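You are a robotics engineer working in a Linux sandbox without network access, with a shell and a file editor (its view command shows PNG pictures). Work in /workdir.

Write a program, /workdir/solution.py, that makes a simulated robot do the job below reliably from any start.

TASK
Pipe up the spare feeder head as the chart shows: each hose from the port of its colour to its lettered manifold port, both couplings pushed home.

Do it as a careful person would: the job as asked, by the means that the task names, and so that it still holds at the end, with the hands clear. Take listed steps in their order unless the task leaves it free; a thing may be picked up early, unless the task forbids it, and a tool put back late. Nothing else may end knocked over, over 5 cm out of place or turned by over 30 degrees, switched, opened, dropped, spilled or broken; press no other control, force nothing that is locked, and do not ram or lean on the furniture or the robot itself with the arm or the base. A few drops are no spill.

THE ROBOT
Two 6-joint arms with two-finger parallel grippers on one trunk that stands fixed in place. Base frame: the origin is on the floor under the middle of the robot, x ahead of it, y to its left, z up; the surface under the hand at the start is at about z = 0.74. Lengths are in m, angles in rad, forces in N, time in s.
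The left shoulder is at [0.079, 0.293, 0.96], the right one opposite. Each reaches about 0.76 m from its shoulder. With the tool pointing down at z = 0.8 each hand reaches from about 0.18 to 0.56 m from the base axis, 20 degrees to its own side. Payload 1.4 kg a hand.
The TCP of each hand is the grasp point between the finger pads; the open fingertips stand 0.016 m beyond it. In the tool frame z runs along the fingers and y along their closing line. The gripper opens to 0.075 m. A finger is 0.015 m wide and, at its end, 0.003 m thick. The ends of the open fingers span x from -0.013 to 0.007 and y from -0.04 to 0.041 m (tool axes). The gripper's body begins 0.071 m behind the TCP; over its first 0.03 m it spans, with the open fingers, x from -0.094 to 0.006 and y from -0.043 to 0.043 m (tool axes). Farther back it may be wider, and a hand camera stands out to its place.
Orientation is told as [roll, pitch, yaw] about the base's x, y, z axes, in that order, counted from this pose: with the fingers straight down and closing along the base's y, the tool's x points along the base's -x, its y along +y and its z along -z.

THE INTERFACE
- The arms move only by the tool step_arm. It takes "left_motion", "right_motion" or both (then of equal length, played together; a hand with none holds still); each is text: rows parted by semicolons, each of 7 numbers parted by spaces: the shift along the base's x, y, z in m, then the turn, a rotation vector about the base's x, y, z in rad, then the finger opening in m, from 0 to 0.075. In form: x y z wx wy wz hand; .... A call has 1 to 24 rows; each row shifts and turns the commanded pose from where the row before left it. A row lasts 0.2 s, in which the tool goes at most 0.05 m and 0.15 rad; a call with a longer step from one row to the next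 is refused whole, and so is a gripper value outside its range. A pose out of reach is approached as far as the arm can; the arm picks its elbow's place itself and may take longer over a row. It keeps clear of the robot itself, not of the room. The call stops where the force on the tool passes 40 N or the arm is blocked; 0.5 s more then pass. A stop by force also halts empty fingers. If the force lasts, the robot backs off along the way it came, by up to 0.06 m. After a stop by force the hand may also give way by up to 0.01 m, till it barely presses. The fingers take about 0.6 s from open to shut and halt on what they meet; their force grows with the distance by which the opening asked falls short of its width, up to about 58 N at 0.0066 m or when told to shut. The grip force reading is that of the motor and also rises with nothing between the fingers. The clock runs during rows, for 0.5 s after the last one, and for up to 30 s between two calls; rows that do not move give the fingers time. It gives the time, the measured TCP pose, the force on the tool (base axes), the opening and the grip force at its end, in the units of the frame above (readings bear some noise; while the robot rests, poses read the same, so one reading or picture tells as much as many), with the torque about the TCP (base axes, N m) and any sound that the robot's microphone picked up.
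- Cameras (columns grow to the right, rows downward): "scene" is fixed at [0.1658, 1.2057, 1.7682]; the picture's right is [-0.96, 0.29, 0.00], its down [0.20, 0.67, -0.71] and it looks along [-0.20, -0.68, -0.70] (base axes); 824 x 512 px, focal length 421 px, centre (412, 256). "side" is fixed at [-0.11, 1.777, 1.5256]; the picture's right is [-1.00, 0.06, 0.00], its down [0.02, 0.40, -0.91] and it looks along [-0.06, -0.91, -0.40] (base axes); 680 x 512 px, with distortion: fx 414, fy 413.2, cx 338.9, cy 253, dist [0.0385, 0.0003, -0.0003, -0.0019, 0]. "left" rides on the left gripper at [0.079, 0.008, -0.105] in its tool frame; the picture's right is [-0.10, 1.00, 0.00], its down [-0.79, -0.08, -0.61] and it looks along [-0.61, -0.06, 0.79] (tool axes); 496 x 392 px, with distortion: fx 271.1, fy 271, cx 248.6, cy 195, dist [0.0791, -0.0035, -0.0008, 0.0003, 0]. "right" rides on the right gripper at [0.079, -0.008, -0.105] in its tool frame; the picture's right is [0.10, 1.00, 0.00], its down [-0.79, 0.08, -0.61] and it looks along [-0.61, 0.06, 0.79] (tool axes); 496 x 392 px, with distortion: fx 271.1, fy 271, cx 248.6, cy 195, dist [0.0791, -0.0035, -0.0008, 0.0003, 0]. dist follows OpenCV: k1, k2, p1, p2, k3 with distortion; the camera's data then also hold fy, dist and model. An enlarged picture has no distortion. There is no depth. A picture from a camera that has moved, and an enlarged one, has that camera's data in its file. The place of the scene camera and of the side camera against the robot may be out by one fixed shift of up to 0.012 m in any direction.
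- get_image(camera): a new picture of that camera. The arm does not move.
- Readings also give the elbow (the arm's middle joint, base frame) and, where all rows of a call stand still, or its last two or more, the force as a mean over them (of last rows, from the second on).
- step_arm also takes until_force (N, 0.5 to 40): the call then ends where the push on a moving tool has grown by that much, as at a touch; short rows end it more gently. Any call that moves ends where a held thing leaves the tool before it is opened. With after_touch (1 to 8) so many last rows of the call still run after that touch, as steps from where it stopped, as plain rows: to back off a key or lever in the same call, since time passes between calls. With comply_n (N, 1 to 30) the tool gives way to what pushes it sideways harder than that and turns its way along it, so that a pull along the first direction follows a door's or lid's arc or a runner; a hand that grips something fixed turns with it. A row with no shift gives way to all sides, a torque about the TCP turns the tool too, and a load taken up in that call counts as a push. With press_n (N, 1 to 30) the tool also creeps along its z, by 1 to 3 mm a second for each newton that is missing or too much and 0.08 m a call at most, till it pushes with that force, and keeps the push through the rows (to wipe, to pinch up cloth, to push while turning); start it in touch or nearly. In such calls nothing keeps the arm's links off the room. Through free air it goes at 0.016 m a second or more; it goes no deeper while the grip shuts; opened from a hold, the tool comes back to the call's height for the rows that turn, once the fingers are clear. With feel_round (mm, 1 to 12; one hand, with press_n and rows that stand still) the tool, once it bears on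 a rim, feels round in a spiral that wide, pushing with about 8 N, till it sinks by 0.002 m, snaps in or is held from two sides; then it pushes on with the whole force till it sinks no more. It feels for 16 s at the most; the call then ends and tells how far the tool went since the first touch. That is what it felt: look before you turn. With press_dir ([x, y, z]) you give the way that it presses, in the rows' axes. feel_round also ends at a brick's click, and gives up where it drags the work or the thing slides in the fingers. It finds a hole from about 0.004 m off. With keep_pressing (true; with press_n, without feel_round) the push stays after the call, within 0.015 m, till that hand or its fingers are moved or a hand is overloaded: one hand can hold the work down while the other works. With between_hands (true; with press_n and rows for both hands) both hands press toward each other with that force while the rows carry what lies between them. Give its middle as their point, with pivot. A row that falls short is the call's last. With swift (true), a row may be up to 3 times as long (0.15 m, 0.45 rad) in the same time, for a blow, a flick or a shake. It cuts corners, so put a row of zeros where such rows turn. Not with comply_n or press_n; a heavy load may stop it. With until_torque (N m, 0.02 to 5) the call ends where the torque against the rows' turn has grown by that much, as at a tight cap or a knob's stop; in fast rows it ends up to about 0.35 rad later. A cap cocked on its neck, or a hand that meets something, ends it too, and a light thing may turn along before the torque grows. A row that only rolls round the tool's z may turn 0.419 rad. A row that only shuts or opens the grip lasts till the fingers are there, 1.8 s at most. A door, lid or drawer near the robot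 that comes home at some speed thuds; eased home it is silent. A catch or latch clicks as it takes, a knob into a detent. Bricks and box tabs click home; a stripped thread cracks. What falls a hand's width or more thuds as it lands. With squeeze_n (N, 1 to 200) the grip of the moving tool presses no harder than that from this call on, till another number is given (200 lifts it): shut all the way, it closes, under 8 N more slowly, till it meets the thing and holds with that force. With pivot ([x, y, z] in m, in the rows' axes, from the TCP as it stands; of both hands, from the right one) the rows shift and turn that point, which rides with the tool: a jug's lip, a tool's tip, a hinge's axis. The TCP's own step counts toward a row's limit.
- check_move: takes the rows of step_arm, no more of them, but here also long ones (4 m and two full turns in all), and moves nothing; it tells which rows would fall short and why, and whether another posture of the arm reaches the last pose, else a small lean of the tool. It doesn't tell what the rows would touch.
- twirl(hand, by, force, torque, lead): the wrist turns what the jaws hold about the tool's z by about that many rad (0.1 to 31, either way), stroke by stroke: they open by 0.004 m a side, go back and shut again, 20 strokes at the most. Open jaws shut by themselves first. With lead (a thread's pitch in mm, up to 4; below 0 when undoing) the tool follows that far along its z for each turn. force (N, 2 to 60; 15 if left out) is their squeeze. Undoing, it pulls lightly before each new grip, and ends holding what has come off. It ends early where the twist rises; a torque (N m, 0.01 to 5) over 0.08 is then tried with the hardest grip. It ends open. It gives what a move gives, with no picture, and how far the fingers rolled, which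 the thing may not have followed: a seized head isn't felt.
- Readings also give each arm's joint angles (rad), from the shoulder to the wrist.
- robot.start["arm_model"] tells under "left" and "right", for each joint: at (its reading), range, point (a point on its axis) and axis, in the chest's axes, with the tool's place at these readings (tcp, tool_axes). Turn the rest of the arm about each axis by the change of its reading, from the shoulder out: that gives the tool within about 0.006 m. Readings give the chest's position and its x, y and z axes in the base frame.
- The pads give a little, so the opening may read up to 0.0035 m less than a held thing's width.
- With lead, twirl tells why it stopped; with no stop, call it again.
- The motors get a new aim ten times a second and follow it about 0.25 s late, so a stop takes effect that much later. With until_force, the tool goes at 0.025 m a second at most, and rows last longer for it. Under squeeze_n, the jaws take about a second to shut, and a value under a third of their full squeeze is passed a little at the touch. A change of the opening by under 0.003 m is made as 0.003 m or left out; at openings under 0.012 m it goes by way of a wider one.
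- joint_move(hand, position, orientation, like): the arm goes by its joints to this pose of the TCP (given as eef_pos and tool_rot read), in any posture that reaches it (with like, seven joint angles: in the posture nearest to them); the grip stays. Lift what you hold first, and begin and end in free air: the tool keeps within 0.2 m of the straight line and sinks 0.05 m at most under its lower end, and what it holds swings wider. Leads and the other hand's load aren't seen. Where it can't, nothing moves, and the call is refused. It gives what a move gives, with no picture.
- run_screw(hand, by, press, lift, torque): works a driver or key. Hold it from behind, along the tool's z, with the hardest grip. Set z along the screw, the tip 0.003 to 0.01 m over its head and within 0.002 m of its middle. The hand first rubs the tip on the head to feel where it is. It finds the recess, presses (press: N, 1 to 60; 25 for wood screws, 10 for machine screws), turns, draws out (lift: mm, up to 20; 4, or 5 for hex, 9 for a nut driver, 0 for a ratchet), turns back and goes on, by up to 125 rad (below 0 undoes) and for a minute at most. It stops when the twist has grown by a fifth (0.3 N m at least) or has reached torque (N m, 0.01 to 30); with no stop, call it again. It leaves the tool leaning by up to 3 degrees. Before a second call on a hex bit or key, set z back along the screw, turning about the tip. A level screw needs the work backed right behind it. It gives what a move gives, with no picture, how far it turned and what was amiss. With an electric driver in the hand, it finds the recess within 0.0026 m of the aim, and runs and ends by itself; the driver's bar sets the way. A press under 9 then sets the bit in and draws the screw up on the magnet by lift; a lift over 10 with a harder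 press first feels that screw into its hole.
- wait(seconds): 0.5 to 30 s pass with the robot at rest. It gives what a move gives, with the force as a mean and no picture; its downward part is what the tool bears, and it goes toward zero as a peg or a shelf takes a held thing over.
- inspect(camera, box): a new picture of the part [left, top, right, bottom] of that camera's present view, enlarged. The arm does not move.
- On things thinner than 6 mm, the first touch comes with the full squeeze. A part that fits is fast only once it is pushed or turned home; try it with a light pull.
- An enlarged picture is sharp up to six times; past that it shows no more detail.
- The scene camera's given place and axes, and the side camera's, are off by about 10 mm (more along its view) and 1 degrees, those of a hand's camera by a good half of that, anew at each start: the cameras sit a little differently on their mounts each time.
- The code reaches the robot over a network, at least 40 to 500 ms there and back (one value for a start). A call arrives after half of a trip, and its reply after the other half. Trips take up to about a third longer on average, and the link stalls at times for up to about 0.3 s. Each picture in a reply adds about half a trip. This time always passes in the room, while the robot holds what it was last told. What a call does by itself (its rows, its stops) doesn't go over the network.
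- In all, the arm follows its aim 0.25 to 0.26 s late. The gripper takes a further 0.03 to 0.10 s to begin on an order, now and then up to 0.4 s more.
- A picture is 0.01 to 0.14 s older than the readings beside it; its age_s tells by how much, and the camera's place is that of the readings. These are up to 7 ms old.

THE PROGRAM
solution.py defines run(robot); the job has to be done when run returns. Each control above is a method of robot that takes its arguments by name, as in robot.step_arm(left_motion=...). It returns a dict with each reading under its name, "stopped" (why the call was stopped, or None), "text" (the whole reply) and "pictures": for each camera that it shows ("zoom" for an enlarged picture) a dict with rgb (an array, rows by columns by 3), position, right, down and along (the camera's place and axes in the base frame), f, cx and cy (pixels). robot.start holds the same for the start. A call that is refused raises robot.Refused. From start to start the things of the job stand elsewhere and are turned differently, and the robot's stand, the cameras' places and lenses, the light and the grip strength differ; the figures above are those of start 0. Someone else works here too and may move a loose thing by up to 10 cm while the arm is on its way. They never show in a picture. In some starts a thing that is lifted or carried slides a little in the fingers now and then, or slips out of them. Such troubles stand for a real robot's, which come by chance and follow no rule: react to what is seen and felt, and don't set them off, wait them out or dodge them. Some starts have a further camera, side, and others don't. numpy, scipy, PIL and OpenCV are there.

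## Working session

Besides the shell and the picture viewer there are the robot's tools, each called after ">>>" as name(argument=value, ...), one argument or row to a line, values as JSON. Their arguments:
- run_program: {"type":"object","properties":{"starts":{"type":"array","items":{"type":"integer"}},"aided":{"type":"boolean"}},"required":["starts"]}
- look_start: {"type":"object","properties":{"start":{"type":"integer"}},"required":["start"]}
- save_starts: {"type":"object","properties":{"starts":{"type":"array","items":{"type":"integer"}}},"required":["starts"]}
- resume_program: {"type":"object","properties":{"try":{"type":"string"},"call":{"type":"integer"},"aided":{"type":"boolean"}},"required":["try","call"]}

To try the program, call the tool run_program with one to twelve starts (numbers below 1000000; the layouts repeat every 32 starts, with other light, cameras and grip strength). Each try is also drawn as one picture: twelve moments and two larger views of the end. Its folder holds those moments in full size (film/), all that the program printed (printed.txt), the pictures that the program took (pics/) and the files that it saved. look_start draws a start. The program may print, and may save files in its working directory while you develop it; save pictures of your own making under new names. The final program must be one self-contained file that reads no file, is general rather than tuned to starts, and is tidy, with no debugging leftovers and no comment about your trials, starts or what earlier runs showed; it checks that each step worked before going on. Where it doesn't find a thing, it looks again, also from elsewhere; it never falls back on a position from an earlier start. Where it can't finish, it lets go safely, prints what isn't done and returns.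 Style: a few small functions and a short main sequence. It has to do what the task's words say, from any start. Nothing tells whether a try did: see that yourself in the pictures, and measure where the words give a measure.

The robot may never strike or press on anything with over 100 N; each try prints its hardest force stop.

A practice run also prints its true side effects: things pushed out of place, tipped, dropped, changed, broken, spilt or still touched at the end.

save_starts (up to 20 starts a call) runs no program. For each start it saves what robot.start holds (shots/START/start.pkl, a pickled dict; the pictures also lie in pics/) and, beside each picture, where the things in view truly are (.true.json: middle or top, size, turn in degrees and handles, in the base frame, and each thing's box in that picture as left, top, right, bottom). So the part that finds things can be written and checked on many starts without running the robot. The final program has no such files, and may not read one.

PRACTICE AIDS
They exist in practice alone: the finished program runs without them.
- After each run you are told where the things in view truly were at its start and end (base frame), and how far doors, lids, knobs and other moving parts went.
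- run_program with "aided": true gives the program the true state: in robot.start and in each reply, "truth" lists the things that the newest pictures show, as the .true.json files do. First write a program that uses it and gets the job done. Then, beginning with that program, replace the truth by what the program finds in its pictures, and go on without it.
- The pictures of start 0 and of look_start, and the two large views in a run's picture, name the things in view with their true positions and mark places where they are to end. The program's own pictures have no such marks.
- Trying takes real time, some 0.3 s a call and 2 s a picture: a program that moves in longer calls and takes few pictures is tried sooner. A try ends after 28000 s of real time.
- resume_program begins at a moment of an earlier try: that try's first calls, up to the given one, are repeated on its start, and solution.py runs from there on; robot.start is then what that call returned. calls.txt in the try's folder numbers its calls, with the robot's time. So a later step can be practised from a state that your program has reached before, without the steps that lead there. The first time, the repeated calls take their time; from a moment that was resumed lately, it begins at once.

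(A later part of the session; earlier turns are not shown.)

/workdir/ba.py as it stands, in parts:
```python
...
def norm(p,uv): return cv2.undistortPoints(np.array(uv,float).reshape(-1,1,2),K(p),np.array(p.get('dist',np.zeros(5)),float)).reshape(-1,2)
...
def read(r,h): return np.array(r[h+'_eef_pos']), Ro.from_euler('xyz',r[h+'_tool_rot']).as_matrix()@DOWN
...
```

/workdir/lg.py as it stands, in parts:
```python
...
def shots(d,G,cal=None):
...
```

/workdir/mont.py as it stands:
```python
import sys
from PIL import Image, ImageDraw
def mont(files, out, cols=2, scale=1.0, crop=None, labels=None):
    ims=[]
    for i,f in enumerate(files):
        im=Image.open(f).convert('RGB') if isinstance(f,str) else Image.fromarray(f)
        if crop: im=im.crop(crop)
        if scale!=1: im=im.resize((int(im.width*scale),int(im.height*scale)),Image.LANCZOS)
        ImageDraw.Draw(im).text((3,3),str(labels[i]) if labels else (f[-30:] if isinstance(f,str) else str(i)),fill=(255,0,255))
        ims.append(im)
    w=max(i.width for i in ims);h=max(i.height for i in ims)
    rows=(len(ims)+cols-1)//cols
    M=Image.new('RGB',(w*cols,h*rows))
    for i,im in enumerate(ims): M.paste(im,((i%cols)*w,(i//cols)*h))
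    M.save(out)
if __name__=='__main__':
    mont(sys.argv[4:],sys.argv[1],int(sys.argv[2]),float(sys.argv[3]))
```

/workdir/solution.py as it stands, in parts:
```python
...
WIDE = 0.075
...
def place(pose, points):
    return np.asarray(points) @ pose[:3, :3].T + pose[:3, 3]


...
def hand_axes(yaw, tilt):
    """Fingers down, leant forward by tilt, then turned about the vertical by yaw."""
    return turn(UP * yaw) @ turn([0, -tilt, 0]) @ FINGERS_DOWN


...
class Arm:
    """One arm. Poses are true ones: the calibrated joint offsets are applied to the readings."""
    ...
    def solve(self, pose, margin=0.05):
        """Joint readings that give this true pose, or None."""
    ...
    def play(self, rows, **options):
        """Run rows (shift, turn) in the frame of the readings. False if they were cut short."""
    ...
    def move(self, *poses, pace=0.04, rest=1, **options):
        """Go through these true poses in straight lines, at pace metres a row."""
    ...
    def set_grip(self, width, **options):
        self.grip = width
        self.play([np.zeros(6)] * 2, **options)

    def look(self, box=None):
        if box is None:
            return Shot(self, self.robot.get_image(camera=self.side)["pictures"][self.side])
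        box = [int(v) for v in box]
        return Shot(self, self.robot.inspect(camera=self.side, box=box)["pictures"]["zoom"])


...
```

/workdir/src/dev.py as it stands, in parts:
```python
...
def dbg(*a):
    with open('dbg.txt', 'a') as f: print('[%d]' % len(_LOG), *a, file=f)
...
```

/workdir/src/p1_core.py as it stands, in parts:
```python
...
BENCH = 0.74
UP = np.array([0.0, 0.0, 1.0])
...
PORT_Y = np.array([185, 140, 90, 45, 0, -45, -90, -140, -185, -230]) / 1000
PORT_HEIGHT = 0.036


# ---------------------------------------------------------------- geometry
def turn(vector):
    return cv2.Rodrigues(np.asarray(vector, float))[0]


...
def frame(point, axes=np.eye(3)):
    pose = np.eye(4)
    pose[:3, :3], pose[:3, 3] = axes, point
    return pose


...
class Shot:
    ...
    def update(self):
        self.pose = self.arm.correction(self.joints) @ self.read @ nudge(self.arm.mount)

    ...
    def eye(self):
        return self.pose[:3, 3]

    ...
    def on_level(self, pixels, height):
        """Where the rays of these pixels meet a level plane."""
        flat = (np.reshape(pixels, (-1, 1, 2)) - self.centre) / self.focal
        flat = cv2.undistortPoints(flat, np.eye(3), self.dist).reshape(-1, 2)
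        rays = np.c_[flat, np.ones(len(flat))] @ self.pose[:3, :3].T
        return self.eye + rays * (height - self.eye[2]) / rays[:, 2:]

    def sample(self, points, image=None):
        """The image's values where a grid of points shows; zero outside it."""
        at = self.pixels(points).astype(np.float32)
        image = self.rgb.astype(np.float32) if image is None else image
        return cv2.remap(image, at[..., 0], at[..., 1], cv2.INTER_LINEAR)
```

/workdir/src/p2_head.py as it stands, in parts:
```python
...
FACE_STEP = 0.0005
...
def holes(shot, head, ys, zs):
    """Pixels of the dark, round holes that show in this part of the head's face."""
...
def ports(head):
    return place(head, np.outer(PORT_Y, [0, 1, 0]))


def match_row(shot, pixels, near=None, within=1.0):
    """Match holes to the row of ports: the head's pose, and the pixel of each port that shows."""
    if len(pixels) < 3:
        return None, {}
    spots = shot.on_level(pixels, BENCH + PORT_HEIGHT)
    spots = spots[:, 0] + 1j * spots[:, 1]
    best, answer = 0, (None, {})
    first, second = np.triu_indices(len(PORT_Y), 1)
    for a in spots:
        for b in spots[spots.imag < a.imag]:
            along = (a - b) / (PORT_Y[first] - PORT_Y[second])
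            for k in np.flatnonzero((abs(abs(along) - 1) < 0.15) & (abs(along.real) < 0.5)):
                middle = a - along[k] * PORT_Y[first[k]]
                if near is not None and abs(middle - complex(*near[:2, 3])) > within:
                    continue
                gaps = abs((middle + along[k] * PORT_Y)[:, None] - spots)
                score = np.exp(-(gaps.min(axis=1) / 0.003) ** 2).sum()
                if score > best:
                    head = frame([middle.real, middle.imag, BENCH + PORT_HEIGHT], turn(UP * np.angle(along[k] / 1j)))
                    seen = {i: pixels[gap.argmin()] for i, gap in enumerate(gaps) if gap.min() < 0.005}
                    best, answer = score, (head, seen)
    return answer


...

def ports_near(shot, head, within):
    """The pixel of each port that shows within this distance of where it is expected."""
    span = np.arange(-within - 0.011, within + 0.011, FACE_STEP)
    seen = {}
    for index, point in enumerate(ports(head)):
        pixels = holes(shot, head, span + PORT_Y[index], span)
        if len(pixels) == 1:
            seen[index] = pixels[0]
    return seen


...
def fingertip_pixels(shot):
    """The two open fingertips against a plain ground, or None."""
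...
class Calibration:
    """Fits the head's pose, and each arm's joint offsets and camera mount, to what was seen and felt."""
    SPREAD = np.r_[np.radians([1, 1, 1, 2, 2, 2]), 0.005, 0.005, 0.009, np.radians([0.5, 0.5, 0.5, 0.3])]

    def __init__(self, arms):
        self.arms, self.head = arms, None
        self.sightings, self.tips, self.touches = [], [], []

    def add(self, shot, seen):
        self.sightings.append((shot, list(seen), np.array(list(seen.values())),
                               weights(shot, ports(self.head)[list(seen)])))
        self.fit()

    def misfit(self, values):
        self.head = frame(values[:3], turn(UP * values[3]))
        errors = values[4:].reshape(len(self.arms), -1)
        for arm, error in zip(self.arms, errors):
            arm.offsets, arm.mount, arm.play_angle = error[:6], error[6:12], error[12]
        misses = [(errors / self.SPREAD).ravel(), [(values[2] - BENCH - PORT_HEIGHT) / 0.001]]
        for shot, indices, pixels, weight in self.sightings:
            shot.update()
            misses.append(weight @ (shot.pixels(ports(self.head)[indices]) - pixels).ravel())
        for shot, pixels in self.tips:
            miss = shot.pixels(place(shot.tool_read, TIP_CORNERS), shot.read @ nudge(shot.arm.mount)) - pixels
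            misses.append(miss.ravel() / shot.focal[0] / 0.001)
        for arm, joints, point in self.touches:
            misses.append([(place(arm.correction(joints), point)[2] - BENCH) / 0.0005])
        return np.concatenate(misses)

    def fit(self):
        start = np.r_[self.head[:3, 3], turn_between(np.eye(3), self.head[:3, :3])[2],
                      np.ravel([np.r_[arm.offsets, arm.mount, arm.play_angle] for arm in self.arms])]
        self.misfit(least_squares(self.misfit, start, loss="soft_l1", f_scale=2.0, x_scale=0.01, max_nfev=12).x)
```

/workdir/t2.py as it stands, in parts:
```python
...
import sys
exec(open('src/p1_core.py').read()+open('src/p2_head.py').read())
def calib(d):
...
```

View /workdir/v/a.png

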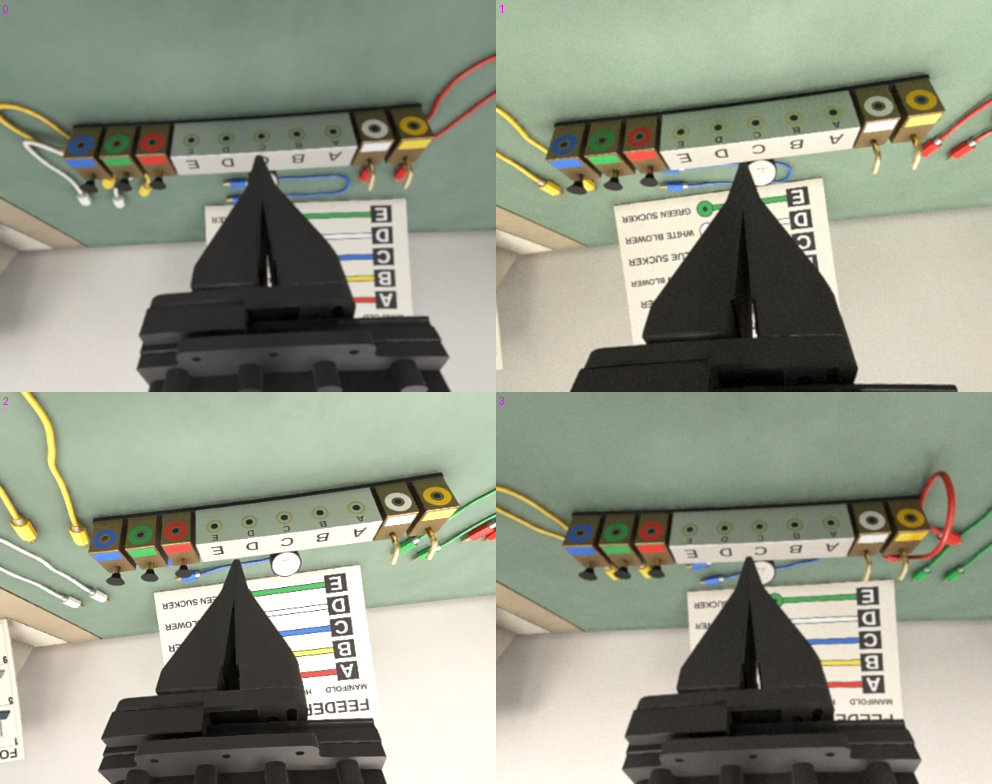

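```bash
cd /workdir; python - <<'EOF'
s=open('src/p2_head.py').read()
old=s[s.index('def match_row'):s.index('def ports_near')]
new='''def ring_colours(shot, spots, radius):
    """The colour on a circle round each of these points of the head's face."""
    angles = np.linspace(0, 2 * np.pi, 24, endpoint=False)
    return np.median(shot.sample(spots[:, None] + radius * np.c_[0 * angles, np.cos(angles), np.sin(angles)]), axis=1)


def match_row(shot, pixels):
    """Match holes to the row of ports: the head's pose, and the pixel of each port that shows."""
    if len(pixels) < 4:
        return None, {}
    spots = shot.on_level(pixels, BENCH + PORT_HEIGHT)
    ring, beyond = ring_colours(shot, spots, 0.013), ring_colours(shot, spots, 0.0175)
    ringed = np.linalg.norm(ring - beyond, axis=1) > 0.12 * np.linalg.norm(beyond, axis=1)
    unlike = np.isin(np.arange(len(PORT_Y)), MANIFOLD)[:, None] == ringed
    spots = spots[:, 0] + 1j * spots[:, 1]
    best, answer = 0, (None, {})
    first, second = np.triu_indices(len(PORT_Y), 1)
    for a in spots:
        for b in spots[spots.imag < a.imag]:
            along = (a - b) / (PORT_Y[first] - PORT_Y[second])
            for k in np.flatnonzero((abs(abs(along) - 1) < 0.2) & (abs(along.real) < 0.5)):
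                middle = a - along[k] * PORT_Y[first[k]]
                gaps = abs((middle + along[k] * PORT_Y)[:, None] - spots) + unlike
                score = np.exp(-(gaps.min(axis=1) / 0.008) ** 2).sum()
                if score > best:
                    head = frame([middle.real, middle.imag, BENCH + PORT_HEIGHT], turn(UP * np.angle(along[k] / 1j)))
                    seen = {i: pixels[gap.argmin()] for i, gap in enumerate(gaps) if gap.min() < 0.012}
                    best, answer = score, (head, seen)
    return answer if 0 < len(set(answer[1]) & set(MANIFOLD)) < len(answer[1]) else (None, {})


def search_head(shot):
    """Look for the row of ports anywhere in the picture."""
    pixels = []
    for ahead in (0.14, 0.18, 0.22, 0.27, 0.33):
        wall = frame([shot.eye[0] + ahead, shot.eye[1], BENCH + PORT_HEIGHT])
        for pixel in holes(shot, wall, np.arange(-0.36, 0.36, FACE_STEP), np.arange(-0.09, 0.08, FACE_STEP)):
            if all(np.linalg.norm(pixel - other) > 4 for other in pixels):
                pixels.append(pixel)
    return match_row(shot, np.array(pixels))


'''
s=s.replace(old,new)
open('src/p2_head.py','w').write(s)
s=open('src/p1_core.py').read()
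s=s.replace("PORT_HEIGHT = 0.036\n","PORT_HEIGHT = 0.036\nMANIFOLD = [2, 3, 4, 5, 6]\n")
open('src/p1_core.py','w').write(s)
EOF
cat > t4.py <<'EOF'
from lg import *
import time
exec(open('src/p1_core.py').read()+open('src/p2_head.py').read())
for d in ['005_start0','005_start1','005_start2','005_start7']:
    S=list(shots(d,globals()))
    arms=[S[0][1].arm,S[-1][1].arm];cal=Calibration(arms)
    cal.tips+=[(S[i][1],fingertip_pixels(S[i][1])) for i in (0,12)]
    for n,shot,r in S[1:7]+S[13:17]:
        shot.update();t=time.time()
        head,seen=search_head(shot)
        print(d,n,shot.arm.side,list(seen),None if head is None else head[:3,3],round(time.time()-t,2))
        if len(seen)>3:
            if cal.head is None: cal.head=head
            cal.add(shot,seen)
    for a in arms: print(d,cal.head[:3,3],np.degrees(a.offsets),a.mount,np.degrees(a.play_angle))
    for shot,ix,px,w in cal.sightings:
        e=shot.pixels(ports(cal.head)[ix])-px;print('   ',e.mean(0).round(1),e.std(0).round(2),(w@e.ravel()).std().round(2))
EOF
python t4.py
```

```text
005_start0 5 left [0, 1, 2, 3, 4, 5, 6, 7, 8, 9] [0.4996 0.1696 0.776 ] 0.54
005_start0 7 left [0, 1, 2, 3, 4, 5, 6, 7, 8, 9] [0.5047 0.169  0.776 ] 0.49
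005_start0 9 left [5, 6, 7, 8, 9] [0.4991 0.1584 0.776 ] 0.46
005_start0 11 left [0, 1, 2, 3, 4, 5, 6] [0.4995 0.1623 0.776 ] 0.51
005_start0 13 left [0, 2, 3, 4, 5] [0.4645 0.1659 0.776 ] 0.47
005_start0 15 left [4, 5, 6, 7, 8, 9] [0.4696 0.1655 0.776 ] 0.49
005_start0 30 right [5, 6, 7, 8, 9] [0.5459 0.219  0.776 ] 0.66
005_start0 32 right [] None 0.64
005_start0 [0.4669 0.1652 0.7762] [-0.2858  0.7436 -0.1842  3.0911 -1.9344  2.1348] [-0.0064  0.006  -0.001  -0.0066  0.0003  0.0057] 0.4089265339563613
005_start0 [0.4669 0.1652 0.7762] [-0.1149  0.4461  1.0472  2.9316 -0.1729 -5.7435] [-0.0046  0.0019  0.0061 -0.0014  0.0012  0.0017] 0.0020976125117727314
    [0.7 0.7] [0.11 0.22] 0.42
    [-1.   0.1] [0.19 0.42] 0.69
    [ 2.8 -0.6] [0.47 0.4 ] 1.17
    [ 0.8 -0.8] [0.07 0.05] 0.22
    [-2.1 -0.7] [0.46 0.25] 0.34
    [ 0.  -2.2] [0.33 0.12] 0.38
    [-0.  -0.4] [0.14 0.17] 0.55
005_start1 5 left [0, 1, 2, 3, 4, 5, 6, 7, 8, 9] [0.4758 0.164  0.776 ] 0.65
005_start1 7 left [0, 1, 2, 3, 4, 5, 6, 7, 8, 9] [0.4828 0.1614 0.776 ] 0.64
005_start1 9 left [5, 6, 7, 8] [0.4738 0.1677 0.776 ] 0.51
005_start1 11 left [0, 1, 2, 3, 4, 5, 6] [0.4743 0.178  0.776 ] 0.47
005_start1 13 left [] None 0.48
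005_start1 15 left [4, 5, 6, 7, 8, 9] [0.4813 0.1808 0.776 ] 0.56
005_start1 30 right [1, 2, 3, 4, 5, 6, 7, 8, 9] [0.4957 0.208  0.776 ] 0.68
005_start1 32 right [] None 0.66
005_start1 34 right [5, 6, 7, 8, 9] [0.4732 0.1762 0.776 ] 0.61
005_start1 36 right [6, 7, 8, 9] [0.4739 0.1665 0.776 ] 0.47
005_start1 [0.4739 0.1701 0.7762] [ 1.0273  0.3297  0.2109  0.8252  1.555  -1.1128] [-0.0014  0.002   0.0176  0.0026  0.0073 -0.0013] 0.4263449567367091
005_start1 [0.4739 0.1701 0.7762] [-0.1186  0.5841  0.292   1.7735  0.4081  1.5847] [-0.007  -0.0032  0.0126  0.002  -0.0028 -0.0003] 0.0012762440056631073
    [0.2 0.5] [0.31 0.13] 0.55
    [-0.3  0.6] [0.41 0.25] 1.17
    [ 3.  -0.4] [0.39 0.24] 0.61
    [-1.3 -0.8] [0.44 0.36] 0.78
    [-0.5 -1.8] [0.49 0.29] 0.92
    [-0.7 -0.9] [0.51 0.45] 1.51
    [-1.9 -0.1] [0.66 0.34] 0.93
    [ 2.9 -0.6] [1.01 0.51] 1.12
005_start2 5 left [0, 1, 2, 3, 4, 5, 6, 7, 8] [0.4848 0.1969 0.776 ] 0.44
005_start2 7 left [0, 1, 2, 3, 4, 5, 6, 7] [0.4963 0.2074 0.776 ] 0.44
005_start2 9 left [2, 3, 4, 5, 6, 7] [0.4744 0.2279 0.776 ] 0.47
005_start2 11 left [0, 1, 2, 3, 4] [0.4706 0.227  0.776 ] 0.49
005_start2 13 left [] None 0.65
005_start2 15 left [2, 3, 4, 5, 6, 7, 8, 9] [0.4725 0.2286 0.776 ] 0.65
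005_start2 30 right [2, 3, 4, 5, 6, 7, 8, 9] [0.4709 0.2074 0.776 ] 0.67
005_start2 32 right [] None 0.44
005_start2 34 right [] None 0.43
005_start2 36 right [5, 6, 7, 8, 9] [0.4679 0.2259 0.776 ] 0.44
005_start2 [0.4726 0.2348 0.7758] [-0.9633  0.3217  0.397   1.8379  2.3425  0.5861] [ 0.005   0.0008 -0.0066 -0.0028  0.0033  0.0025] 0.20876504093971443
005_start2 [0.4726 0.2348 0.7758] [ 1.2717  0.3156 -0.4567 -1.4566 -0.5071  2.1279] [-0.0033 -0.0037 -0.0034 -0.0033 -0.0062  0.0068] 0.11660438241148019
    [-0.3  0.4] [0.27 0.16] 0.66
    [0.3 0.6] [0.4  0.23] 1.12
    [2.5 0. ] [0.46 0.18] 0.46
    [-0.9 -0.8] [0.13 0.23] 0.36
    [-1.1 -1.2] [0.59 0.36] 0.21
    [ 0.8 -1. ] [0.39 0.09] 0.28
    [-0.5  0.2] [0.12 0.05] 0.37
005_start7 5 left [0, 1, 2, 3, 4, 5, 6, 7, 8, 9] [0.4925 0.173  0.776 ] 0.44
005_start7 7 left [0, 1, 2, 3, 4, 5, 6, 7, 8, 9] [0.4931 0.1739 0.776 ] 0.43
005_start7 9 left [4, 5, 6, 7, 8, 9] [0.4908 0.162  0.776 ] 0.45
005_start7 11 left [0, 1, 2, 3, 4, 5, 6, 7] [0.4732 0.1666 0.776 ] 0.45
005_start7 13 left [0, 1, 2, 3, 4, 5, 6] [0.4709 0.1681 0.776 ] 0.44
005_start7 15 left [4, 5, 6, 7, 8, 9] [0.4768 0.1683 0.776 ] 0.45
005_start7 30 right [0, 1, 2, 3, 4, 5, 6, 7, 8, 9] [0.4826 0.1606 0.776 ] 0.46
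005_start7 32 right [] None 0.5
005_start7 34 right [4, 5, 6, 7, 8, 9] [0.4761 0.1675 0.776 ] 0.59
005_start7 36 right [5, 6, 7, 8, 9] [0.478 0.17  0.776] 0.62
005_start7 [0.478  0.1762 0.7759] [-1.3421  0.5406  0.0804  0.9066 -1.0823  2.8094] [-0.0022  0.0021 -0.0041 -0.0062 -0.0042  0.0035] 0.36842012508541755
005_start7 [0.478  0.1762 0.7759] [ 1.0452 -0.1539  0.7488 -2.1443  0.0892 -1.8757] [-0.0046  0.0037  0.0072  0.0024  0.0035 -0.01  ] 0.04783912740020433
    [0.3 0.3] [0.1  0.16] 0.41
    [-0.3  0.2] [0.3  0.37] 0.98
    [ 4.1 -2.2] [1.09 0.71] 1.03
    [-0.2 -0.1] [0.15 0.23] 0.62
    [-3.1  0.6] [0.83 0.47] 1.41
    [ 0.1 -1.4] [0.13 0.06] 0.34
    [-0.9 -0.3] [0.3  0.39] 0.95
    [-1.   0.1] [0.2  0.14] 0.36
    [ 2.8 -1.3] [0.71 0.46] 1.21
```

```bash
cd /workdir; cat > t4.py <<'EOF'
from lg import *
import time,sys
src=open('src/p1_core.py').read()+open('src/p2_head.py').read()
for name,rep in [('base',[]),('conv',[('max_nfev=12','max_nfev=100')]),('notip',[('/ 0.001)\n        for arm, joints','/ 0.1)\n        for arm, joints')]),('freez',[('PORT_HEIGHT) / 0.001]','PORT_HEIGHT) / 0.02]')]),('play',[('0.5, 0.5, 0.5, 0.3]','0.5, 0.5, 0.5, 3]')])]:
  s=src
  for a,b in rep: assert a in s; s=s.replace(a,b)
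  exec(s)
  for d in ['005_start0','005_start7']:
    S=list(shots(d,globals()))
    arms=[S[0][1].arm];cal=Calibration(arms)
    cal.tips+=[(S[i][1],fingertip_pixels(S[i][1])) for i in (0,)]
    for n,shot,r in S[1:7]:
        shot.update();t=time.time()
        head,seen=search_head(shot)
        if len(seen)>3:
            if cal.head is None: cal.head=head
            cal.add(shot,seen)
    for a in arms: print(name,d,cal.head[:3,3],np.degrees(a.offsets).round(2),a.mount*1000,np.degrees(a.play_angle).round(2))
    print('    ',*[(shot.pixels(ports(cal.head)[ix])-px).mean(0).round(1) for shot,ix,px,w in cal.sightings])
EOF
python t4.py
```

```text
base 005_start0 [0.466  0.1624 0.7761] [ 0.    0.78 -0.26  3.11 -1.99  2.04] [-6.083   6.2692 -0.9455 -4.5234 -1.5308  5.4707] 0.44
     [1.  0.8] [-0.9  0. ] [ 2.2 -0.6] [ 0.5 -1. ] [-1.9 -0.9] [-0.3 -2.4]
base 005_start7 [0.4749 0.1663 0.7759] [ 0.    0.54  0.11  0.87 -1.16  2.77] [-2.3377  1.9611 -4.1014 -7.2599 -3.0459  3.6873] 0.36
     [0.3 0.2] [-0.3  0.2] [ 4.1 -2.5] [-0.1 -0.2] [-3.1  0.7] [ 0.  -1.4]
conv 005_start0 [0.4649 0.1641 0.776 ] [ 0.    0.6   0.11  3.17 -1.95  2.16] [ -6.8198   4.4909  -1.4791 -17.073    3.2912   6.3443] 0.73
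     [1.2 0.6] [-0.1  0.2] [ 3.2 -1.1] [ 2.7 -0.4] [-43.1 -28. ] [ 0.6 -1.4]
conv 005_start7 [0.4745 0.166  0.776 ] [ 0.    0.48  0.12  0.94 -1.18  2.74] [-2.2488  2.0106 -4.0757 -6.9032 -3.581   3.5299] 0.4
     [0.3 0.3] [-0.5  0.2] [ 3.8 -2.4] [-0.2 -0.3] [-3.2  0.6] [-0.2 -1.5]
notip 005_start0 [0.466  0.1626 0.776 ] [-0.    0.78 -0.16  2.51 -1.94  1.8 ] [-7.0448  3.9288 -3.4065 -2.6057  2.9074  2.8527] 0.1
     [0.8 0.6] [-1.4  0.2] [1.2 0.4] [-0.8  0.1] [ 0.2 -0. ] [ 0.3 -1.4]
notip 005_start7 [0.4711 0.1666 0.7759] [-0.    0.83  0.14  0.48 -1.15  2.45] [-2.6755  1.9704 -9.1376 -2.7462 -1.0479 -2.5177] 0.1
     [ 0.3 -0.1] [-0.5 -0. ] [ 1.1 -1.4] [-1.  1.] [0.5 1.2] [-0.3 -0.3]
freez 005_start0 [0.4667 0.163  0.7769] [ 0.    0.7  -0.26  3.12 -1.94  2.11] [-6.4671  6.0447 -1.0145 -6.1301  0.9319  5.8967] 0.41
     [0.7 0.7] [-1.1  0.1] [ 2.7 -0.6] [ 0.6 -0.8] [-2.1 -0.7] [ 0.2 -2.1]
freez 005_start7 [0.474  0.1665 0.7741] [ 0.    0.71  0.2   0.8  -1.17  2.87] [-2.3852  2.0835 -4.0759 -6.4085 -2.7514  3.7   ] 0.38
     [0.2 0.2] [-0.3  0.1] [ 4.  -2.3] [ 0.  -0.5] [-2.9  0.6] [-0.2 -1.2]
play 005_start0 [0.4664 0.1627 0.7761] [ 0.    0.79 -0.24  3.07 -1.54  2.16] [-6.4618  6.1104 -0.8912 -5.5842  0.8308  6.1558] 1.06
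     [0.6 0.7] [-0.8  0.2] [0.6 0. ] [ 0.3 -1.1] [-1.9 -0.5] [ 0.9 -1.3]
play 005_start7 [0.4742 0.1665 0.7757] [-0.    0.44  0.22  0.99 -0.41  2.79] [ -2.2051   1.4599  -4.0649 -10.6364  -3.9064   3.8912] 1.49
     [0.2 0.2] [0.1 0.2] [ 0.9 -1.9] [-0.4 -0. ] [-3.1  1. ] [ 1.2 -0.6]
```

```bash
cd /workdir; cat > exp.py <<'EOF'

def view_of(target, distance, yaw, tilt, roll=0):
    """A pose from which the target shows in the open part of the picture, above the fingertips."""
    axes = hand_axes(np.radians(yaw), np.radians(tilt)) @ turn(UP * np.radians(roll))
    return frame(target - axes @ (np.array([-0.33, 0, 0.94]) * distance + [0.079, 0, -0.105]), axes)

def home(arm): return frame([0.22, 0.46 if arm.side=='left' else -0.46, 0.98], hand_axes(0.7 if arm.side=='left' else -0.7, 0.1))

def touch(arm, cal, x, y, tilt, grip):
    arm.grip = grip
    axes = hand_axes(0, np.radians(tilt))
    arm.move(frame([x, y, 0.80], axes), frame([x, y, 0.770], axes), rest=2)
    z0 = arm.read[2, 3]
    arm.move(frame([x, y, 0.745], axes), pace=0.002, rest=0, until_force=4)
    dbg('touch', arm.side, tilt, grip, arm.pose[:3, 3], arm.read[:3, 3], arm.force, arm.reply['stopped'])
    arm.move(frame([x, y, 0.80], axes))

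def calibrate(arms):
    cal = Calibration(arms)
    left, right = arms
    right.move(home(right))
    for arm in arms:
        arm.grip = WIDE
        y = 0.16 if arm is left else 0.0
        arm.move(frame([0.29, y, 0.95], hand_axes(0, 0.1)), frame([0.29, y, 0.87], hand_axes(0, 0)))
        shot = arm.look([115, 50, 385, 215])
        tips = fingertip_pixels(shot); dbg('tips', tips)
        arm.set_grip(0.03); arm.play([np.zeros(6)] * 3); arm.look([115, 50, 385, 215]); dbg(arm.width)
        arm.set_grip(0.0); arm.play([np.zeros(6)] * 3); arm.look([115, 50, 385, 215]); dbg(arm.width)
        if arm is left:
            arm.move(frame([0.32, 0.19, 0.95], hand_axes(0, 0.44)))
            shot = arm.look()
            cal.head, seen = search_head(shot); dbg('head', cal.head[:3, 3], list(seen))
            cal.add(shot, seen)
        views = [(0,.30,0,25,0), (-.12,.27,-25,25,0), (0.08,.22,0,38,0), (0.08,.26,25,28,0), (0,.28,0,35,50), (0,.28,0,35,-50), (-.15,.22,0,33,0), (-.1,.28,-25,35,-60), (0.1,.34,0,15,0)] if arm is left else \
                [(-.15,.28,10,25,0), (-.18,.22,0,38,0), (-.18,.28,10,35,50), (-.18,.28,10,35,-45), (-.2, .28,-20,25,0), (-.12,.27,30,30,0), (-.15,.34,10,15,0)]
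        for y, d, yaw, tilt, roll in views:
            pose = view_of(place(cal.head, [0, y, 0]), d, yaw, tilt, roll)
            if arm.solve(pose) is None: dbg('no reach', y, d, yaw, tilt); continue
            ok = arm.move(pose)
            shot = arm.look()
            head, seen = search_head(shot)
            if len(seen) >= 4:
                cal.add(shot, seen)
            dbg(arm.side, ok, pose[:3, 3], list(seen), cal.head[:3, 3], np.degrees(arm.offsets), arm.mount)
        y = cal.head[1, 3] - (0 if arm is left else 0.15)
        arm.move(frame([0.33, y, 0.86], hand_axes(0, 0)))
        touch(arm, cal, 0.36, y, 0, 0.03)
        touch(arm, cal, 0.40, y, 25, 0.03)
        arm.move(frame([0.33, y, 0.92], hand_axes(0, 0)), home(arm))
    return cal

def run(robot):
    arms = [Arm(robot, 'left'), Arm(robot, 'right')]
    cal = calibrate(arms)
EOF
cat > build.sh <<'EOF'
cat src/p*.py exp.py src/dev.py > solution.py; python -c "import ast;ast.parse(open('solution.py').read())"
EOF
sh build.sh
```

```text
(no output)
```

>>> run_program(
  starts=[14,3,5,9,10,12],
  aided=true,
)

```text
start 14: the program ran to its end; ended at 122 s after 67 calls; force stops 0; side effects: none; picture: runs/006_start14/film.png
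truly, at the start (base frame, m): green hose middle [0.402, 0.536, 0.744]; green coupling middle [0.525, 0.569, 0.748], turned -89.0 degrees; green coupling middle [0.526, 0.509, 0.748], turned -89.0 degrees; red hose middle [0.295, 0.355, 0.744]; red coupling middle [0.423, 0.363, 0.748], turned -100.0 degrees; red coupling middle [0.412, 0.304, 0.748], turned -100.0 degrees; blue hose middle [0.625, 0.292, 0.744]; blue coupling middle [0.651, 0.168, 0.748], turned 178.0 degrees; blue coupling middle [0.591, 0.169, 0.748], turned 178.0 degrees; yellow hose middle [0.34, -0.167, 0.744]; yellow coupling middle [0.442, -0.09, 0.748], turned -67.0 degrees; yellow coupling middle [0.465, -0.145, 0.748], turned -67.0 degrees; white hose middle [0.569, -0.218, 0.744]; white coupling middle [0.673, -0.144, 0.748], turned -68.0 degrees; white coupling middle [0.695, -0.199, 0.748], turned -68.0 degrees; end cone middle [0.483, -0.605, 0.751], turned -90.0 degrees
truly, at the end (base frame, m): green hose middle [0.402, 0.536, 0.744]; green coupling middle [0.525, 0.569, 0.748], turned -89.0 degrees; green coupling middle [0.526, 0.509, 0.748], turned -89.0 degrees; red hose middle [0.295, 0.355, 0.744]; red coupling middle [0.423, 0.363, 0.748], turned -100.0 degrees; red coupling middle [0.412, 0.304, 0.748], turned -100.0 degrees; blue hose middle [0.625, 0.292, 0.744]; blue coupling middle [0.651, 0.168, 0.748], turned 178.0 degrees; blue coupling middle [0.591, 0.169, 0.748], turned 178.0 degrees; yellow hose middle [0.34, -0.167, 0.744]; yellow coupling middle [0.442, -0.09, 0.748], turned -67.0 degrees; yellow coupling middle [0.465, -0.145, 0.748], turned -67.0 degrees; white hose middle [0.569, -0.218, 0.744]; white coupling middle [0.673, -0.144, 0.748], turned -68.0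 degrees; white coupling middle [0.695, -0.199, 0.748], turned -68.0 degrees; jogger pad middle [0.323, 0.685, 0.751], turned 0.0 degrees

start 3: the program ran to its end; ended at 114 s after 67 calls; force stops 0; side effects: none; picture: runs/006_start3/film.png
truly, at the start (base frame, m): green hose middle [0.549, 0.568, 0.744]; green coupling middle [0.676, 0.539, 0.748], turned -121.0 degrees; green coupling middle [0.645, 0.488, 0.748], turned -121.0 degrees; red hose middle [0.56, 0.391, 0.744]; red coupling middle [0.632, 0.388, 0.748], turned -51.0 degrees; red coupling middle [0.67, 0.342, 0.748], turned -51.0 degrees; blue hose middle [0.594, 0.135, 0.744]; blue coupling middle [0.646, 0.023, 0.748], turned -163.0 degrees; blue coupling middle [0.589, 0.005, 0.748], turned -163.0 degrees; yellow hose middle [0.478, -0.099, 0.744]; yellow coupling middle [0.612, -0.104, 0.748], turned -125.0 degrees; yellow coupling middle [0.577, -0.153, 0.748], turned -125.0 degrees; white hose middle [0.376, -0.245, 0.744]; white coupling middle [0.501, -0.219, 0.748], turned -92.0 degrees; white coupling middle [0.499, -0.279, 0.748], turned -92.0 degrees; end cone middle [0.483, -0.605, 0.751], turned -90.0 degrees
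truly, at the end (base frame, m): green hose middle [0.549, 0.568, 0.744]; green coupling middle [0.676, 0.539, 0.748], turned -121.0 degrees; green coupling middle [0.645, 0.488, 0.748], turned -121.0 degrees; red hose middle [0.56, 0.391, 0.744]; red coupling middle [0.632, 0.388, 0.748], turned -51.0 degrees; red coupling middle [0.67, 0.342, 0.748], turned -51.0 degrees; blue hose middle [0.594, 0.135, 0.744]; blue coupling middle [0.646, 0.023, 0.748], turned -163.0 degrees; blue coupling middle [0.589, 0.005, 0.748], turned -163.0 degrees; yellow hose middle [0.478, -0.099, 0.744]; yellow coupling middle [0.612, -0.104, 0.748], turned -125.0 degrees; yellow coupling middle [0.577, -0.153, 0.748], turned -125.0 degrees; white hose middle [0.376, -0.245, 0.744]; white coupling middle [0.501, -0.219, 0.748], turned -92.0 degrees; white coupling middle [0.499, -0.279, 0.748], turned -92.0 degrees; jogger pad middle [0.323, 0.685, 0.751], turned 0.0 degrees

start 5: the program ran to its end; ended at 115 s after 67 calls; force stops 0; side effects: none; picture: runs/006_start5/film.png
truly, at the start (base frame, m): green hose middle [0.342, 0.502, 0.744]; green coupling middle [0.468, 0.519, 0.748], turned -96.0 degrees; green coupling middle [0.462, 0.459, 0.749], turned -96.0 degrees; red hose middle [0.432, 0.476, 0.749]; red coupling middle [0.562, 0.5, 0.748], turned -108.0 degrees; red coupling middle [0.544, 0.443, 0.748], turned -108.0 degrees; blue hose middle [0.654, 0.236, 0.744]; blue coupling middle [0.666, 0.109, 0.748], turned 172.0 degrees; blue coupling middle [0.606, 0.117, 0.748], turned 172.0 degrees; yellow hose middle [0.553, -0.215, 0.744]; yellow coupling middle [0.648, -0.13, 0.748], turned -62.0 degrees; yellow coupling middle [0.677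, -0.183, 0.748], turned -62.0 degrees; white hose middle [0.466, -0.218, 0.746]; white coupling middle [0.575, -0.153, 0.748], turned -73.0 degrees; white coupling middle [0.594, -0.212, 0.749], turned -76.0 degrees; jogger pad middle [0.323, 0.685, 0.751], turned 0.0 degrees
truly, at the end (base frame, m): green hose middle [0.342, 0.502, 0.744]; green coupling middle [0.468, 0.519, 0.748], turned -96.0 degrees; green coupling middle [0.462, 0.459, 0.749], turned -96.0 degrees; red hose middle [0.432, 0.476, 0.749]; red coupling middle [0.562, 0.5, 0.748], turned -108.0 degrees; red coupling middle [0.544, 0.443, 0.748], turned -108.0 degrees; blue hose middle [0.654, 0.236, 0.744]; blue coupling middle [0.666, 0.109, 0.748], turned 172.0 degrees; blue coupling middle [0.606, 0.117, 0.748], turned 172.0 degrees; yellow hose middle [0.553, -0.215, 0.744]; yellow coupling middle [0.648, -0.13, 0.748], turned -62.0 degrees; yellow coupling middle [0.677, -0.183, 0.748], turned -62.0 degrees; white hose middle [0.466, -0.218, 0.746]; white coupling middle [0.575, -0.153, 0.748], turned -73.0 degrees; white coupling middle [0.594, -0.212, 0.749], turned -76.0 degrees; thumb nut middle [0.388, 0.646, 0.748], turned -90.0 degrees

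start 9: the program ran to its end; ended at 115 s after 67 calls; force stops 0; side effects: none; picture: runs/006_start9/film.png
truly, at the start (base frame, m): green hose middle [0.457, 0.593, 0.744]; green coupling middle [0.586, 0.569, 0.748], turned -126.0 degrees; green coupling middle [0.551, 0.521, 0.748], turned -126.0 degrees; red hose middle [0.536, 0.423, 0.744]; red coupling middle [0.653, 0.469, 0.748], turned -79.0 degrees; red coupling middle [0.664, 0.411, 0.748], turned -79.0 degrees; blue hose middle [0.6, 0.155, 0.744]; blue coupling middle [0.655, 0.041, 0.748], turned -166.0 degrees; blue coupling middle [0.597, 0.026, 0.748], turned -166.0 degrees; yellow hose middle [0.366, -0.124, 0.744]; yellow coupling middle [0.492, -0.105, 0.748], turned -95.0 degrees; yellow coupling middle [0.487, -0.165, 0.748], turned -95.0 degrees; white hose middle [0.52, -0.2, 0.744]; white coupling middle [0.652, -0.186, 0.748], turned -113.0 degrees; white coupling middle [0.628, -0.241, 0.748], turned -113.0 degrees; end cone middle [0.483, -0.605, 0.751], turned -90.0 degrees
truly, at the end (base frame, m): green hose middle [0.457, 0.593, 0.744]; green coupling middle [0.586, 0.569, 0.748], turned -126.0 degrees; green coupling middle [0.551, 0.521, 0.748], turned -126.0 degrees; red hose middle [0.536, 0.423, 0.744]; red coupling middle [0.653, 0.469, 0.748], turned -79.0 degrees; red coupling middle [0.664, 0.411, 0.748], turned -79.0 degrees; blue hose middle [0.6, 0.155, 0.744]; blue coupling middle [0.655, 0.041, 0.748], turned -166.0 degrees; blue coupling middle [0.597, 0.026, 0.748], turned -166.0 degrees; yellow hose middle [0.366, -0.124, 0.744]; yellow coupling middle [0.492, -0.105, 0.748], turned -95.0 degrees; yellow coupling middle [0.487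, -0.165, 0.748], turned -95.0 degrees; white hose middle [0.52, -0.2, 0.744]; white coupling middle [0.652, -0.186, 0.748], turned -113.0 degrees; white coupling middle [0.628, -0.241, 0.748], turned -113.0 degrees; jogger pad middle [0.323, 0.685, 0.751], turned 0.0 degrees

start 10: the program ran to its end; ended at 114 s after 67 calls; force stops 0; side effects: none; picture: runs/006_start10/film.png
truly, at the start (base frame, m): green hose middle [0.335, 0.441, 0.744]; green coupling middle [0.42, 0.536, 0.748], turned -55.0 degrees; green coupling middle [0.454, 0.487, 0.748], turned -55.0 degrees; red hose middle [0.508, 0.393, 0.744]; red coupling middle [0.625, 0.444, 0.748], turned -80.0 degrees; red coupling middle [0.635, 0.385, 0.748], turned -80.0 degrees; blue hose middle [0.641, 0.166, 0.744]; blue coupling middle [0.646, 0.038, 0.748], turned 169.0 degrees; blue coupling middle [0.587, 0.05, 0.748], turned 169.0 degrees; yellow hose middle [0.315, -0.2, 0.744]; yellow coupling middle [0.425, -0.135, 0.748], turned -73.0 degrees; yellow coupling middle [0.442, -0.193, 0.749], turned -73.0 degrees; white hose middle [0.482, -0.212, 0.744]; white coupling middle [0.6, -0.259, 0.748], turned -125.0 degrees; white coupling middle [0.565, -0.308, 0.748], turned -125.0 degrees; jogger pad middle [0.323, 0.635, 0.751], turned 0.0 degrees
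truly, at the end (base frame, m): green hose middle [0.335, 0.441, 0.744]; green coupling middle [0.42, 0.536, 0.748], turned -55.0 degrees; green coupling middle [0.454, 0.487, 0.748], turned -55.0 degrees; red hose middle [0.508, 0.393, 0.744]; red coupling middle [0.625, 0.444, 0.748], turned -80.0 degrees; red coupling middle [0.635, 0.385, 0.748], turned -80.0 degrees; blue hose middle [0.641, 0.166, 0.744]; blue coupling middle [0.646, 0.038, 0.748], turned 169.0 degrees; blue coupling middle [0.587, 0.05, 0.748], turned 169.0 degrees; yellow hose middle [0.315, -0.2, 0.744]; yellow coupling middle [0.425, -0.135, 0.748], turned -73.0 degrees; yellow coupling middle [0.442, -0.193, 0.749], turned -73.0 degrees; white hose middle [0.482, -0.212, 0.744]; white coupling middle [0.6, -0.259, 0.748], turned -125.0 degrees; white coupling middle [0.565, -0.308, 0.748], turned -125.0 degrees; jogger pad middle [0.323, 0.635, 0.751], turned 0.0 degrees

start 12: the program ran to its end; ended at 124 s after 67 calls; force stops 0; side effects: none; picture: runs/006_start12/film.png
truly, at the start (base frame, m): green hose middle [0.321, 0.613, 0.744]; green coupling middle [0.442, 0.568, 0.748], turned -127.0 degrees; green coupling middle [0.406, 0.52, 0.748], turned -127.0 degrees; red hose middle [0.558, 0.447, 0.744]; red coupling middle [0.68, 0.483, 0.748], turned -88.0 degrees; red coupling middle [0.683, 0.423, 0.748], turned -88.0 degrees; blue hose middle [0.603, 0.157, 0.744]; blue coupling middle [0.643, 0.035, 0.748], turned -176.0 degrees; blue coupling middle [0.583, 0.031, 0.748], turned -176.0 degrees; yellow hose middle [0.507, -0.123, 0.744]; yellow coupling middle [0.622, -0.063, 0.748], turned -80.0 degrees; yellow coupling middle [0.632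, -0.122, 0.748], turned -80.0 degrees; white hose middle [0.517, -0.269, 0.744]; white coupling middle [0.629, -0.208, 0.748], turned -75.0 degrees; white coupling middle [0.644, -0.266, 0.748], turned -75.0 degrees; end cone middle [0.483, -0.605, 0.751], turned -90.0 degrees
truly, at the end (base frame, m): green hose middle [0.321, 0.613, 0.744]; green coupling middle [0.442, 0.568, 0.748], turned -127.0 degrees; green coupling middle [0.406, 0.52, 0.748], turned -127.0 degrees; red hose middle [0.558, 0.447, 0.744]; red coupling middle [0.68, 0.483, 0.748], turned -88.0 degrees; red coupling middle [0.683, 0.423, 0.748], turned -88.0 degrees; blue hose middle [0.603, 0.157, 0.744]; blue coupling middle [0.643, 0.035, 0.748], turned -176.0 degrees; blue coupling middle [0.583, 0.031, 0.748], turned -176.0 degrees; yellow hose middle [0.507, -0.123, 0.744]; yellow coupling middle [0.622, -0.063, 0.748], turned -80.0 degrees; yellow coupling middle [0.632, -0.122, 0.748], turned -80.0 degrees; white hose middle [0.517, -0.269, 0.744]; white coupling middle [0.629, -0.208, 0.748], turned -75.0 degrees; white coupling middle [0.644, -0.266, 0.748], turned -75.0 degrees; jogger pad middle [0.323, 0.685, 0.751], turned 0.0 degrees
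```

```bash
cd /workdir; cat runs/006_start14/dbg.txt | cut -c1-230; grep -h touch runs/006_start{3,5}/dbg.txt; python lg.py 006_start14 0 100 6 0.55
```

```text
[3] tips [[ 87.881  251.7356]
 [387.6176 225.7905]]
[6] 0.0296
[9] 0.0
[11] head [0.4845 0.1724 0.776 ] [0, 1, 2, 3, 4, 5, 6, 7, 8]
[13] left True [0.3723 0.1692 0.928 ] [0, 1, 2, 3, 4, 5, 6, 7, 8] [0.4601 0.1618 0.776 ] [-0.      0.1221  0.5475  0.5617 -2.1489 -1.4326] [ 0.0001 -0.0001  0.001   0.001  -0.0026 -0.0001]
[15] left True [0.3915 0.0723 0.9066] [4, 5, 6, 7, 8] [0.4758 0.1635 0.776 ] [ 0.      0.5648  0.1466 -0.0044 -1.533  -1.2003] [ 0.0023  0.0023  0.0101  0.0027 -0.0032 -0.0018]
[17] left True [0.4199 0.2435 0.8601] [0, 1, 2, 3, 4, 5, 6] [0.4688 0.1704 0.776 ] [-0.      0.7483  0.0238  0.7813 -1.4223 -0.1953] [ 0.0054  0.002   0.0059 -0.0004 -0.0022 -0.0036]
[19] left True [0.4043 0.2202 0.8959] [0, 1, 2, 3, 4, 5] [0.4706 0.1674 0.776 ] [-0.      0.6644 -0.2396  1.3531 -1.595  -0.4358] [ 0.0038  0.0031  0.0097 -0.0004 -0.0036 -0.0037]
[21] left True [0.3728 0.1776 0.9006] [3, 4, 5, 6, 7, 8, 9] [0.4719 0.1671 0.7759] [-0.      0.2855  0.1642  0.6622 -1.3707 -0.3311] [ 0.0029 -0.0003  0.0088 -0.0041 -0.0023 -0.0025]
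[23] left True [0.3741 0.1569 0.9006] [0, 1, 2, 3, 4, 5, 6] [0.4729 0.168  0.7759] [ 0.      0.6633  0.0946  0.4393 -1.3869 -0.242 ] [ 0.0037 -0.      0.0078 -0.0088  0.0002 -0.001 ]
[25] left True [0.4221 0.018  0.8648] [4, 5, 6, 7, 8, 9] [0.4724 0.169  0.7759] [ 0.      0.4982  0.2433  0.5135 -1.3088 -0.1329] [ 0.0042  0.      0.008  -0.0091 -0.0003 -0.0017]
[27] left True [0.3801 0.0992 0.9017] [0, 1, 2, 3, 4, 5, 6, 7, 8] [0.4722 0.1678 0.7759] [-0.      0.4787  0.2735  0.435  -1.4755 -0.2431] [ 0.0033  0.      0.008  -0.0092  0.0028  0.0011]
[29] left True [0.385  0.2678 0.9746] [0, 1, 2, 3, 4, 5, 6, 7] [0.471  0.1675 0.7758] [ 0.      0.5603  0.2354  0.578  -1.6104 -0.2342] [ 0.0031  0.0004  0.0074 -0.0102  0.0028  0.0013]
[32] touch left 0 0.03 [0.3603 0.1674 0.7529] [0.3676 0.1691 0.7558] [0.2 0.3 1.6] stopped in row 12 (left hand): the force on the tool changed by as much as was asked; the commanded pose now lies on the row's line, as far along a
[35] touch left 25 0.03 [0.3991 0.1664 0.7535] [0.4066 0.1685 0.7588] [-0.1  0.1  2.7] stopped in row 12 (left hand): the force on the tool changed by as much as was asked; the commanded pose now lies on the row's line, as far alo
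[39] tips [[  2.3636 213.1723]
 [396.2439 285.5   ]]
[42] 0.03
[45] 0.0
[47] right True [0.3924 0.0038 0.9135] [2, 3, 4, 5, 6, 7, 8, 9] [0.4713 0.1683 0.7758] [ 0.0727  0.454   0.4529  1.3908  0.4227 -0.4063] [ 0.0001 -0.0007 -0.0003  0.0009 -0.0005 -0.001 ]
[49] right True [ 0.4131 -0.0117  0.86  ] [4, 5, 6, 7, 8, 9] [0.4708 0.1671 0.7758] [-0.0597  0.251   0.5997  1.4672  0.2521 -0.2519] [-0.0009 -0.0015  0.0005  0.0028 -0.0013 -0.0009]
[51] right True [ 0.3716 -0.0198  0.9005] [6, 7, 8, 9] [0.4714 0.1688 0.7757] [-0.124   0.5648  0.4269  0.7253  0.5011 -0.7734] [ 0.0002 -0.003  -0.0025  0.002  -0.0013 -0.0022]
[53] right True [ 0.3757 -0.0376  0.8999] [1, 2, 3, 4, 5, 6, 7, 8, 9] [0.4717 0.1691 0.7757] [ 0.1155  0.6701  0.3134  0.3536  0.6929 -0.7754] [-0.0014 -0.0049 -0.0032 -0.0028 -0.005  -0.0041]
[55] right True [ 0.3972 -0.0038  0.9134] [5, 6, 7, 8, 9] [0.4723 0.1707 0.7758] [ 0.31    0.6315  0.4579 -0.0652  0.9424 -0.9497] [-0.0016 -0.0055 -0.0024 -0.0022 -0.0034 -0.0032]
[57] right True [0.4005 0.0091 0.8996] [0, 1, 2, 3, 4, 5, 6, 7, 8, 9] [0.473  0.1722 0.7757] [ 0.8361 -0.0428  0.9151 -0.2059  1.5295 -0.8159] [-0.0011 -0.0078  0.0011 -0.0005 -0.0041 -0.0037]
[59] right True [0.3876 0.007  0.9744] [2, 3, 4, 5, 6, 7, 8, 9] [0.4728 0.1716 0.7757] [ 0.7807 -0.0854  0.9182 -0.0699  1.4586 -0.7529] [-0.001  -0.0077  0.001  -0.0004 -0.0044 -0.0039]
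[62] touch right 0 0.03 [0.3592 0.0207 0.7563] [0.3644 0.0236 0.7597] [-0.2  0.6  1.3] stopped in row 12 (right hand): the force on the tool changed by as much as was asked; the commanded pose now lies on the row's line, as far al
[65] touch right 25 0.03 [0.3993 0.0229 0.7572] [0.4046 0.0259 0.7602] [-0.3 -0.9  2. ] stopped in row 9 (right hand): the force on the tool changed by as much as was asked; the commanded pose now lies on the row's line, as far al
[67] real 142 cpu 22
[32] touch left 0 0.03 [0.3587 0.1762 0.7493] [0.3515 0.1742 0.7566] [ 1.3 -0.7  2.1] stopped in row 13 (left hand): the force on the tool changed by as much as was asked; the commanded pose now lies on the row's line, as far along as the tool got
[35] touch left 25 0.03 [0.3997 0.1769 0.7505] [0.3927 0.1752 0.7536] [-1.3  0.6  2.3] stopped in row 13 (left hand): the force on the tool changed by as much as was asked; the commanded pose now lies on the row's line, as far along as the tool got
[62] touch right 0 0.03 [0.359  0.0128 0.755 ] [0.3591 0.0251 0.7585] [1.1 1.  2.2] stopped in row 10 (right hand): the force on the tool changed by as much as was asked; the commanded pose now lies on the row's line, as far along as the tool got
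[65] touch right 25 0.03 [0.4003 0.016  0.7556] [0.3995 0.0296 0.7618] [-0.8 -0.3  0.4] stopped in row 11 (right hand): the force on the tool changed by as much as was asked; the commanded pose now lies on the row's line, as far along as the tool got
[32] touch left 0 0.03 [0.3607 0.1746 0.7551] [0.3795 0.1649 0.7576] [ 1.5 -0.1  1.6] stopped in row 11 (left hand): the force on the tool changed by as much as was asked; the commanded pose now lies on the row's line, as far along as the tool got
[35] touch left 25 0.03 [0.3993 0.1741 0.7549] [0.4175 0.1645 0.7648] [-0.2  0.   2.7] stopped in row 10 (left hand): the force on the tool changed by as much as was asked; the commanded pose now lies on the row's line, as far along as the tool got
[62] touch right 0 0.03 [0.3586 0.0319 0.7551] [0.3722 0.021  0.7585] [1.7 1.8 2.6] stopped in row 12 (right hand): the force on the tool changed by as much as was asked; the commanded pose now lies on the row's line, as far along as the tool got
[65] touch right 25 0.03 [0.3994 0.032  0.7542] [0.4129 0.0199 0.7568] [-1.7 -1.8  1.3] stopped in row 11 (right hand): the force on the tool changed by as much as was asked; the commanded pose now lies on the row's line, as far along as the tool got
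```

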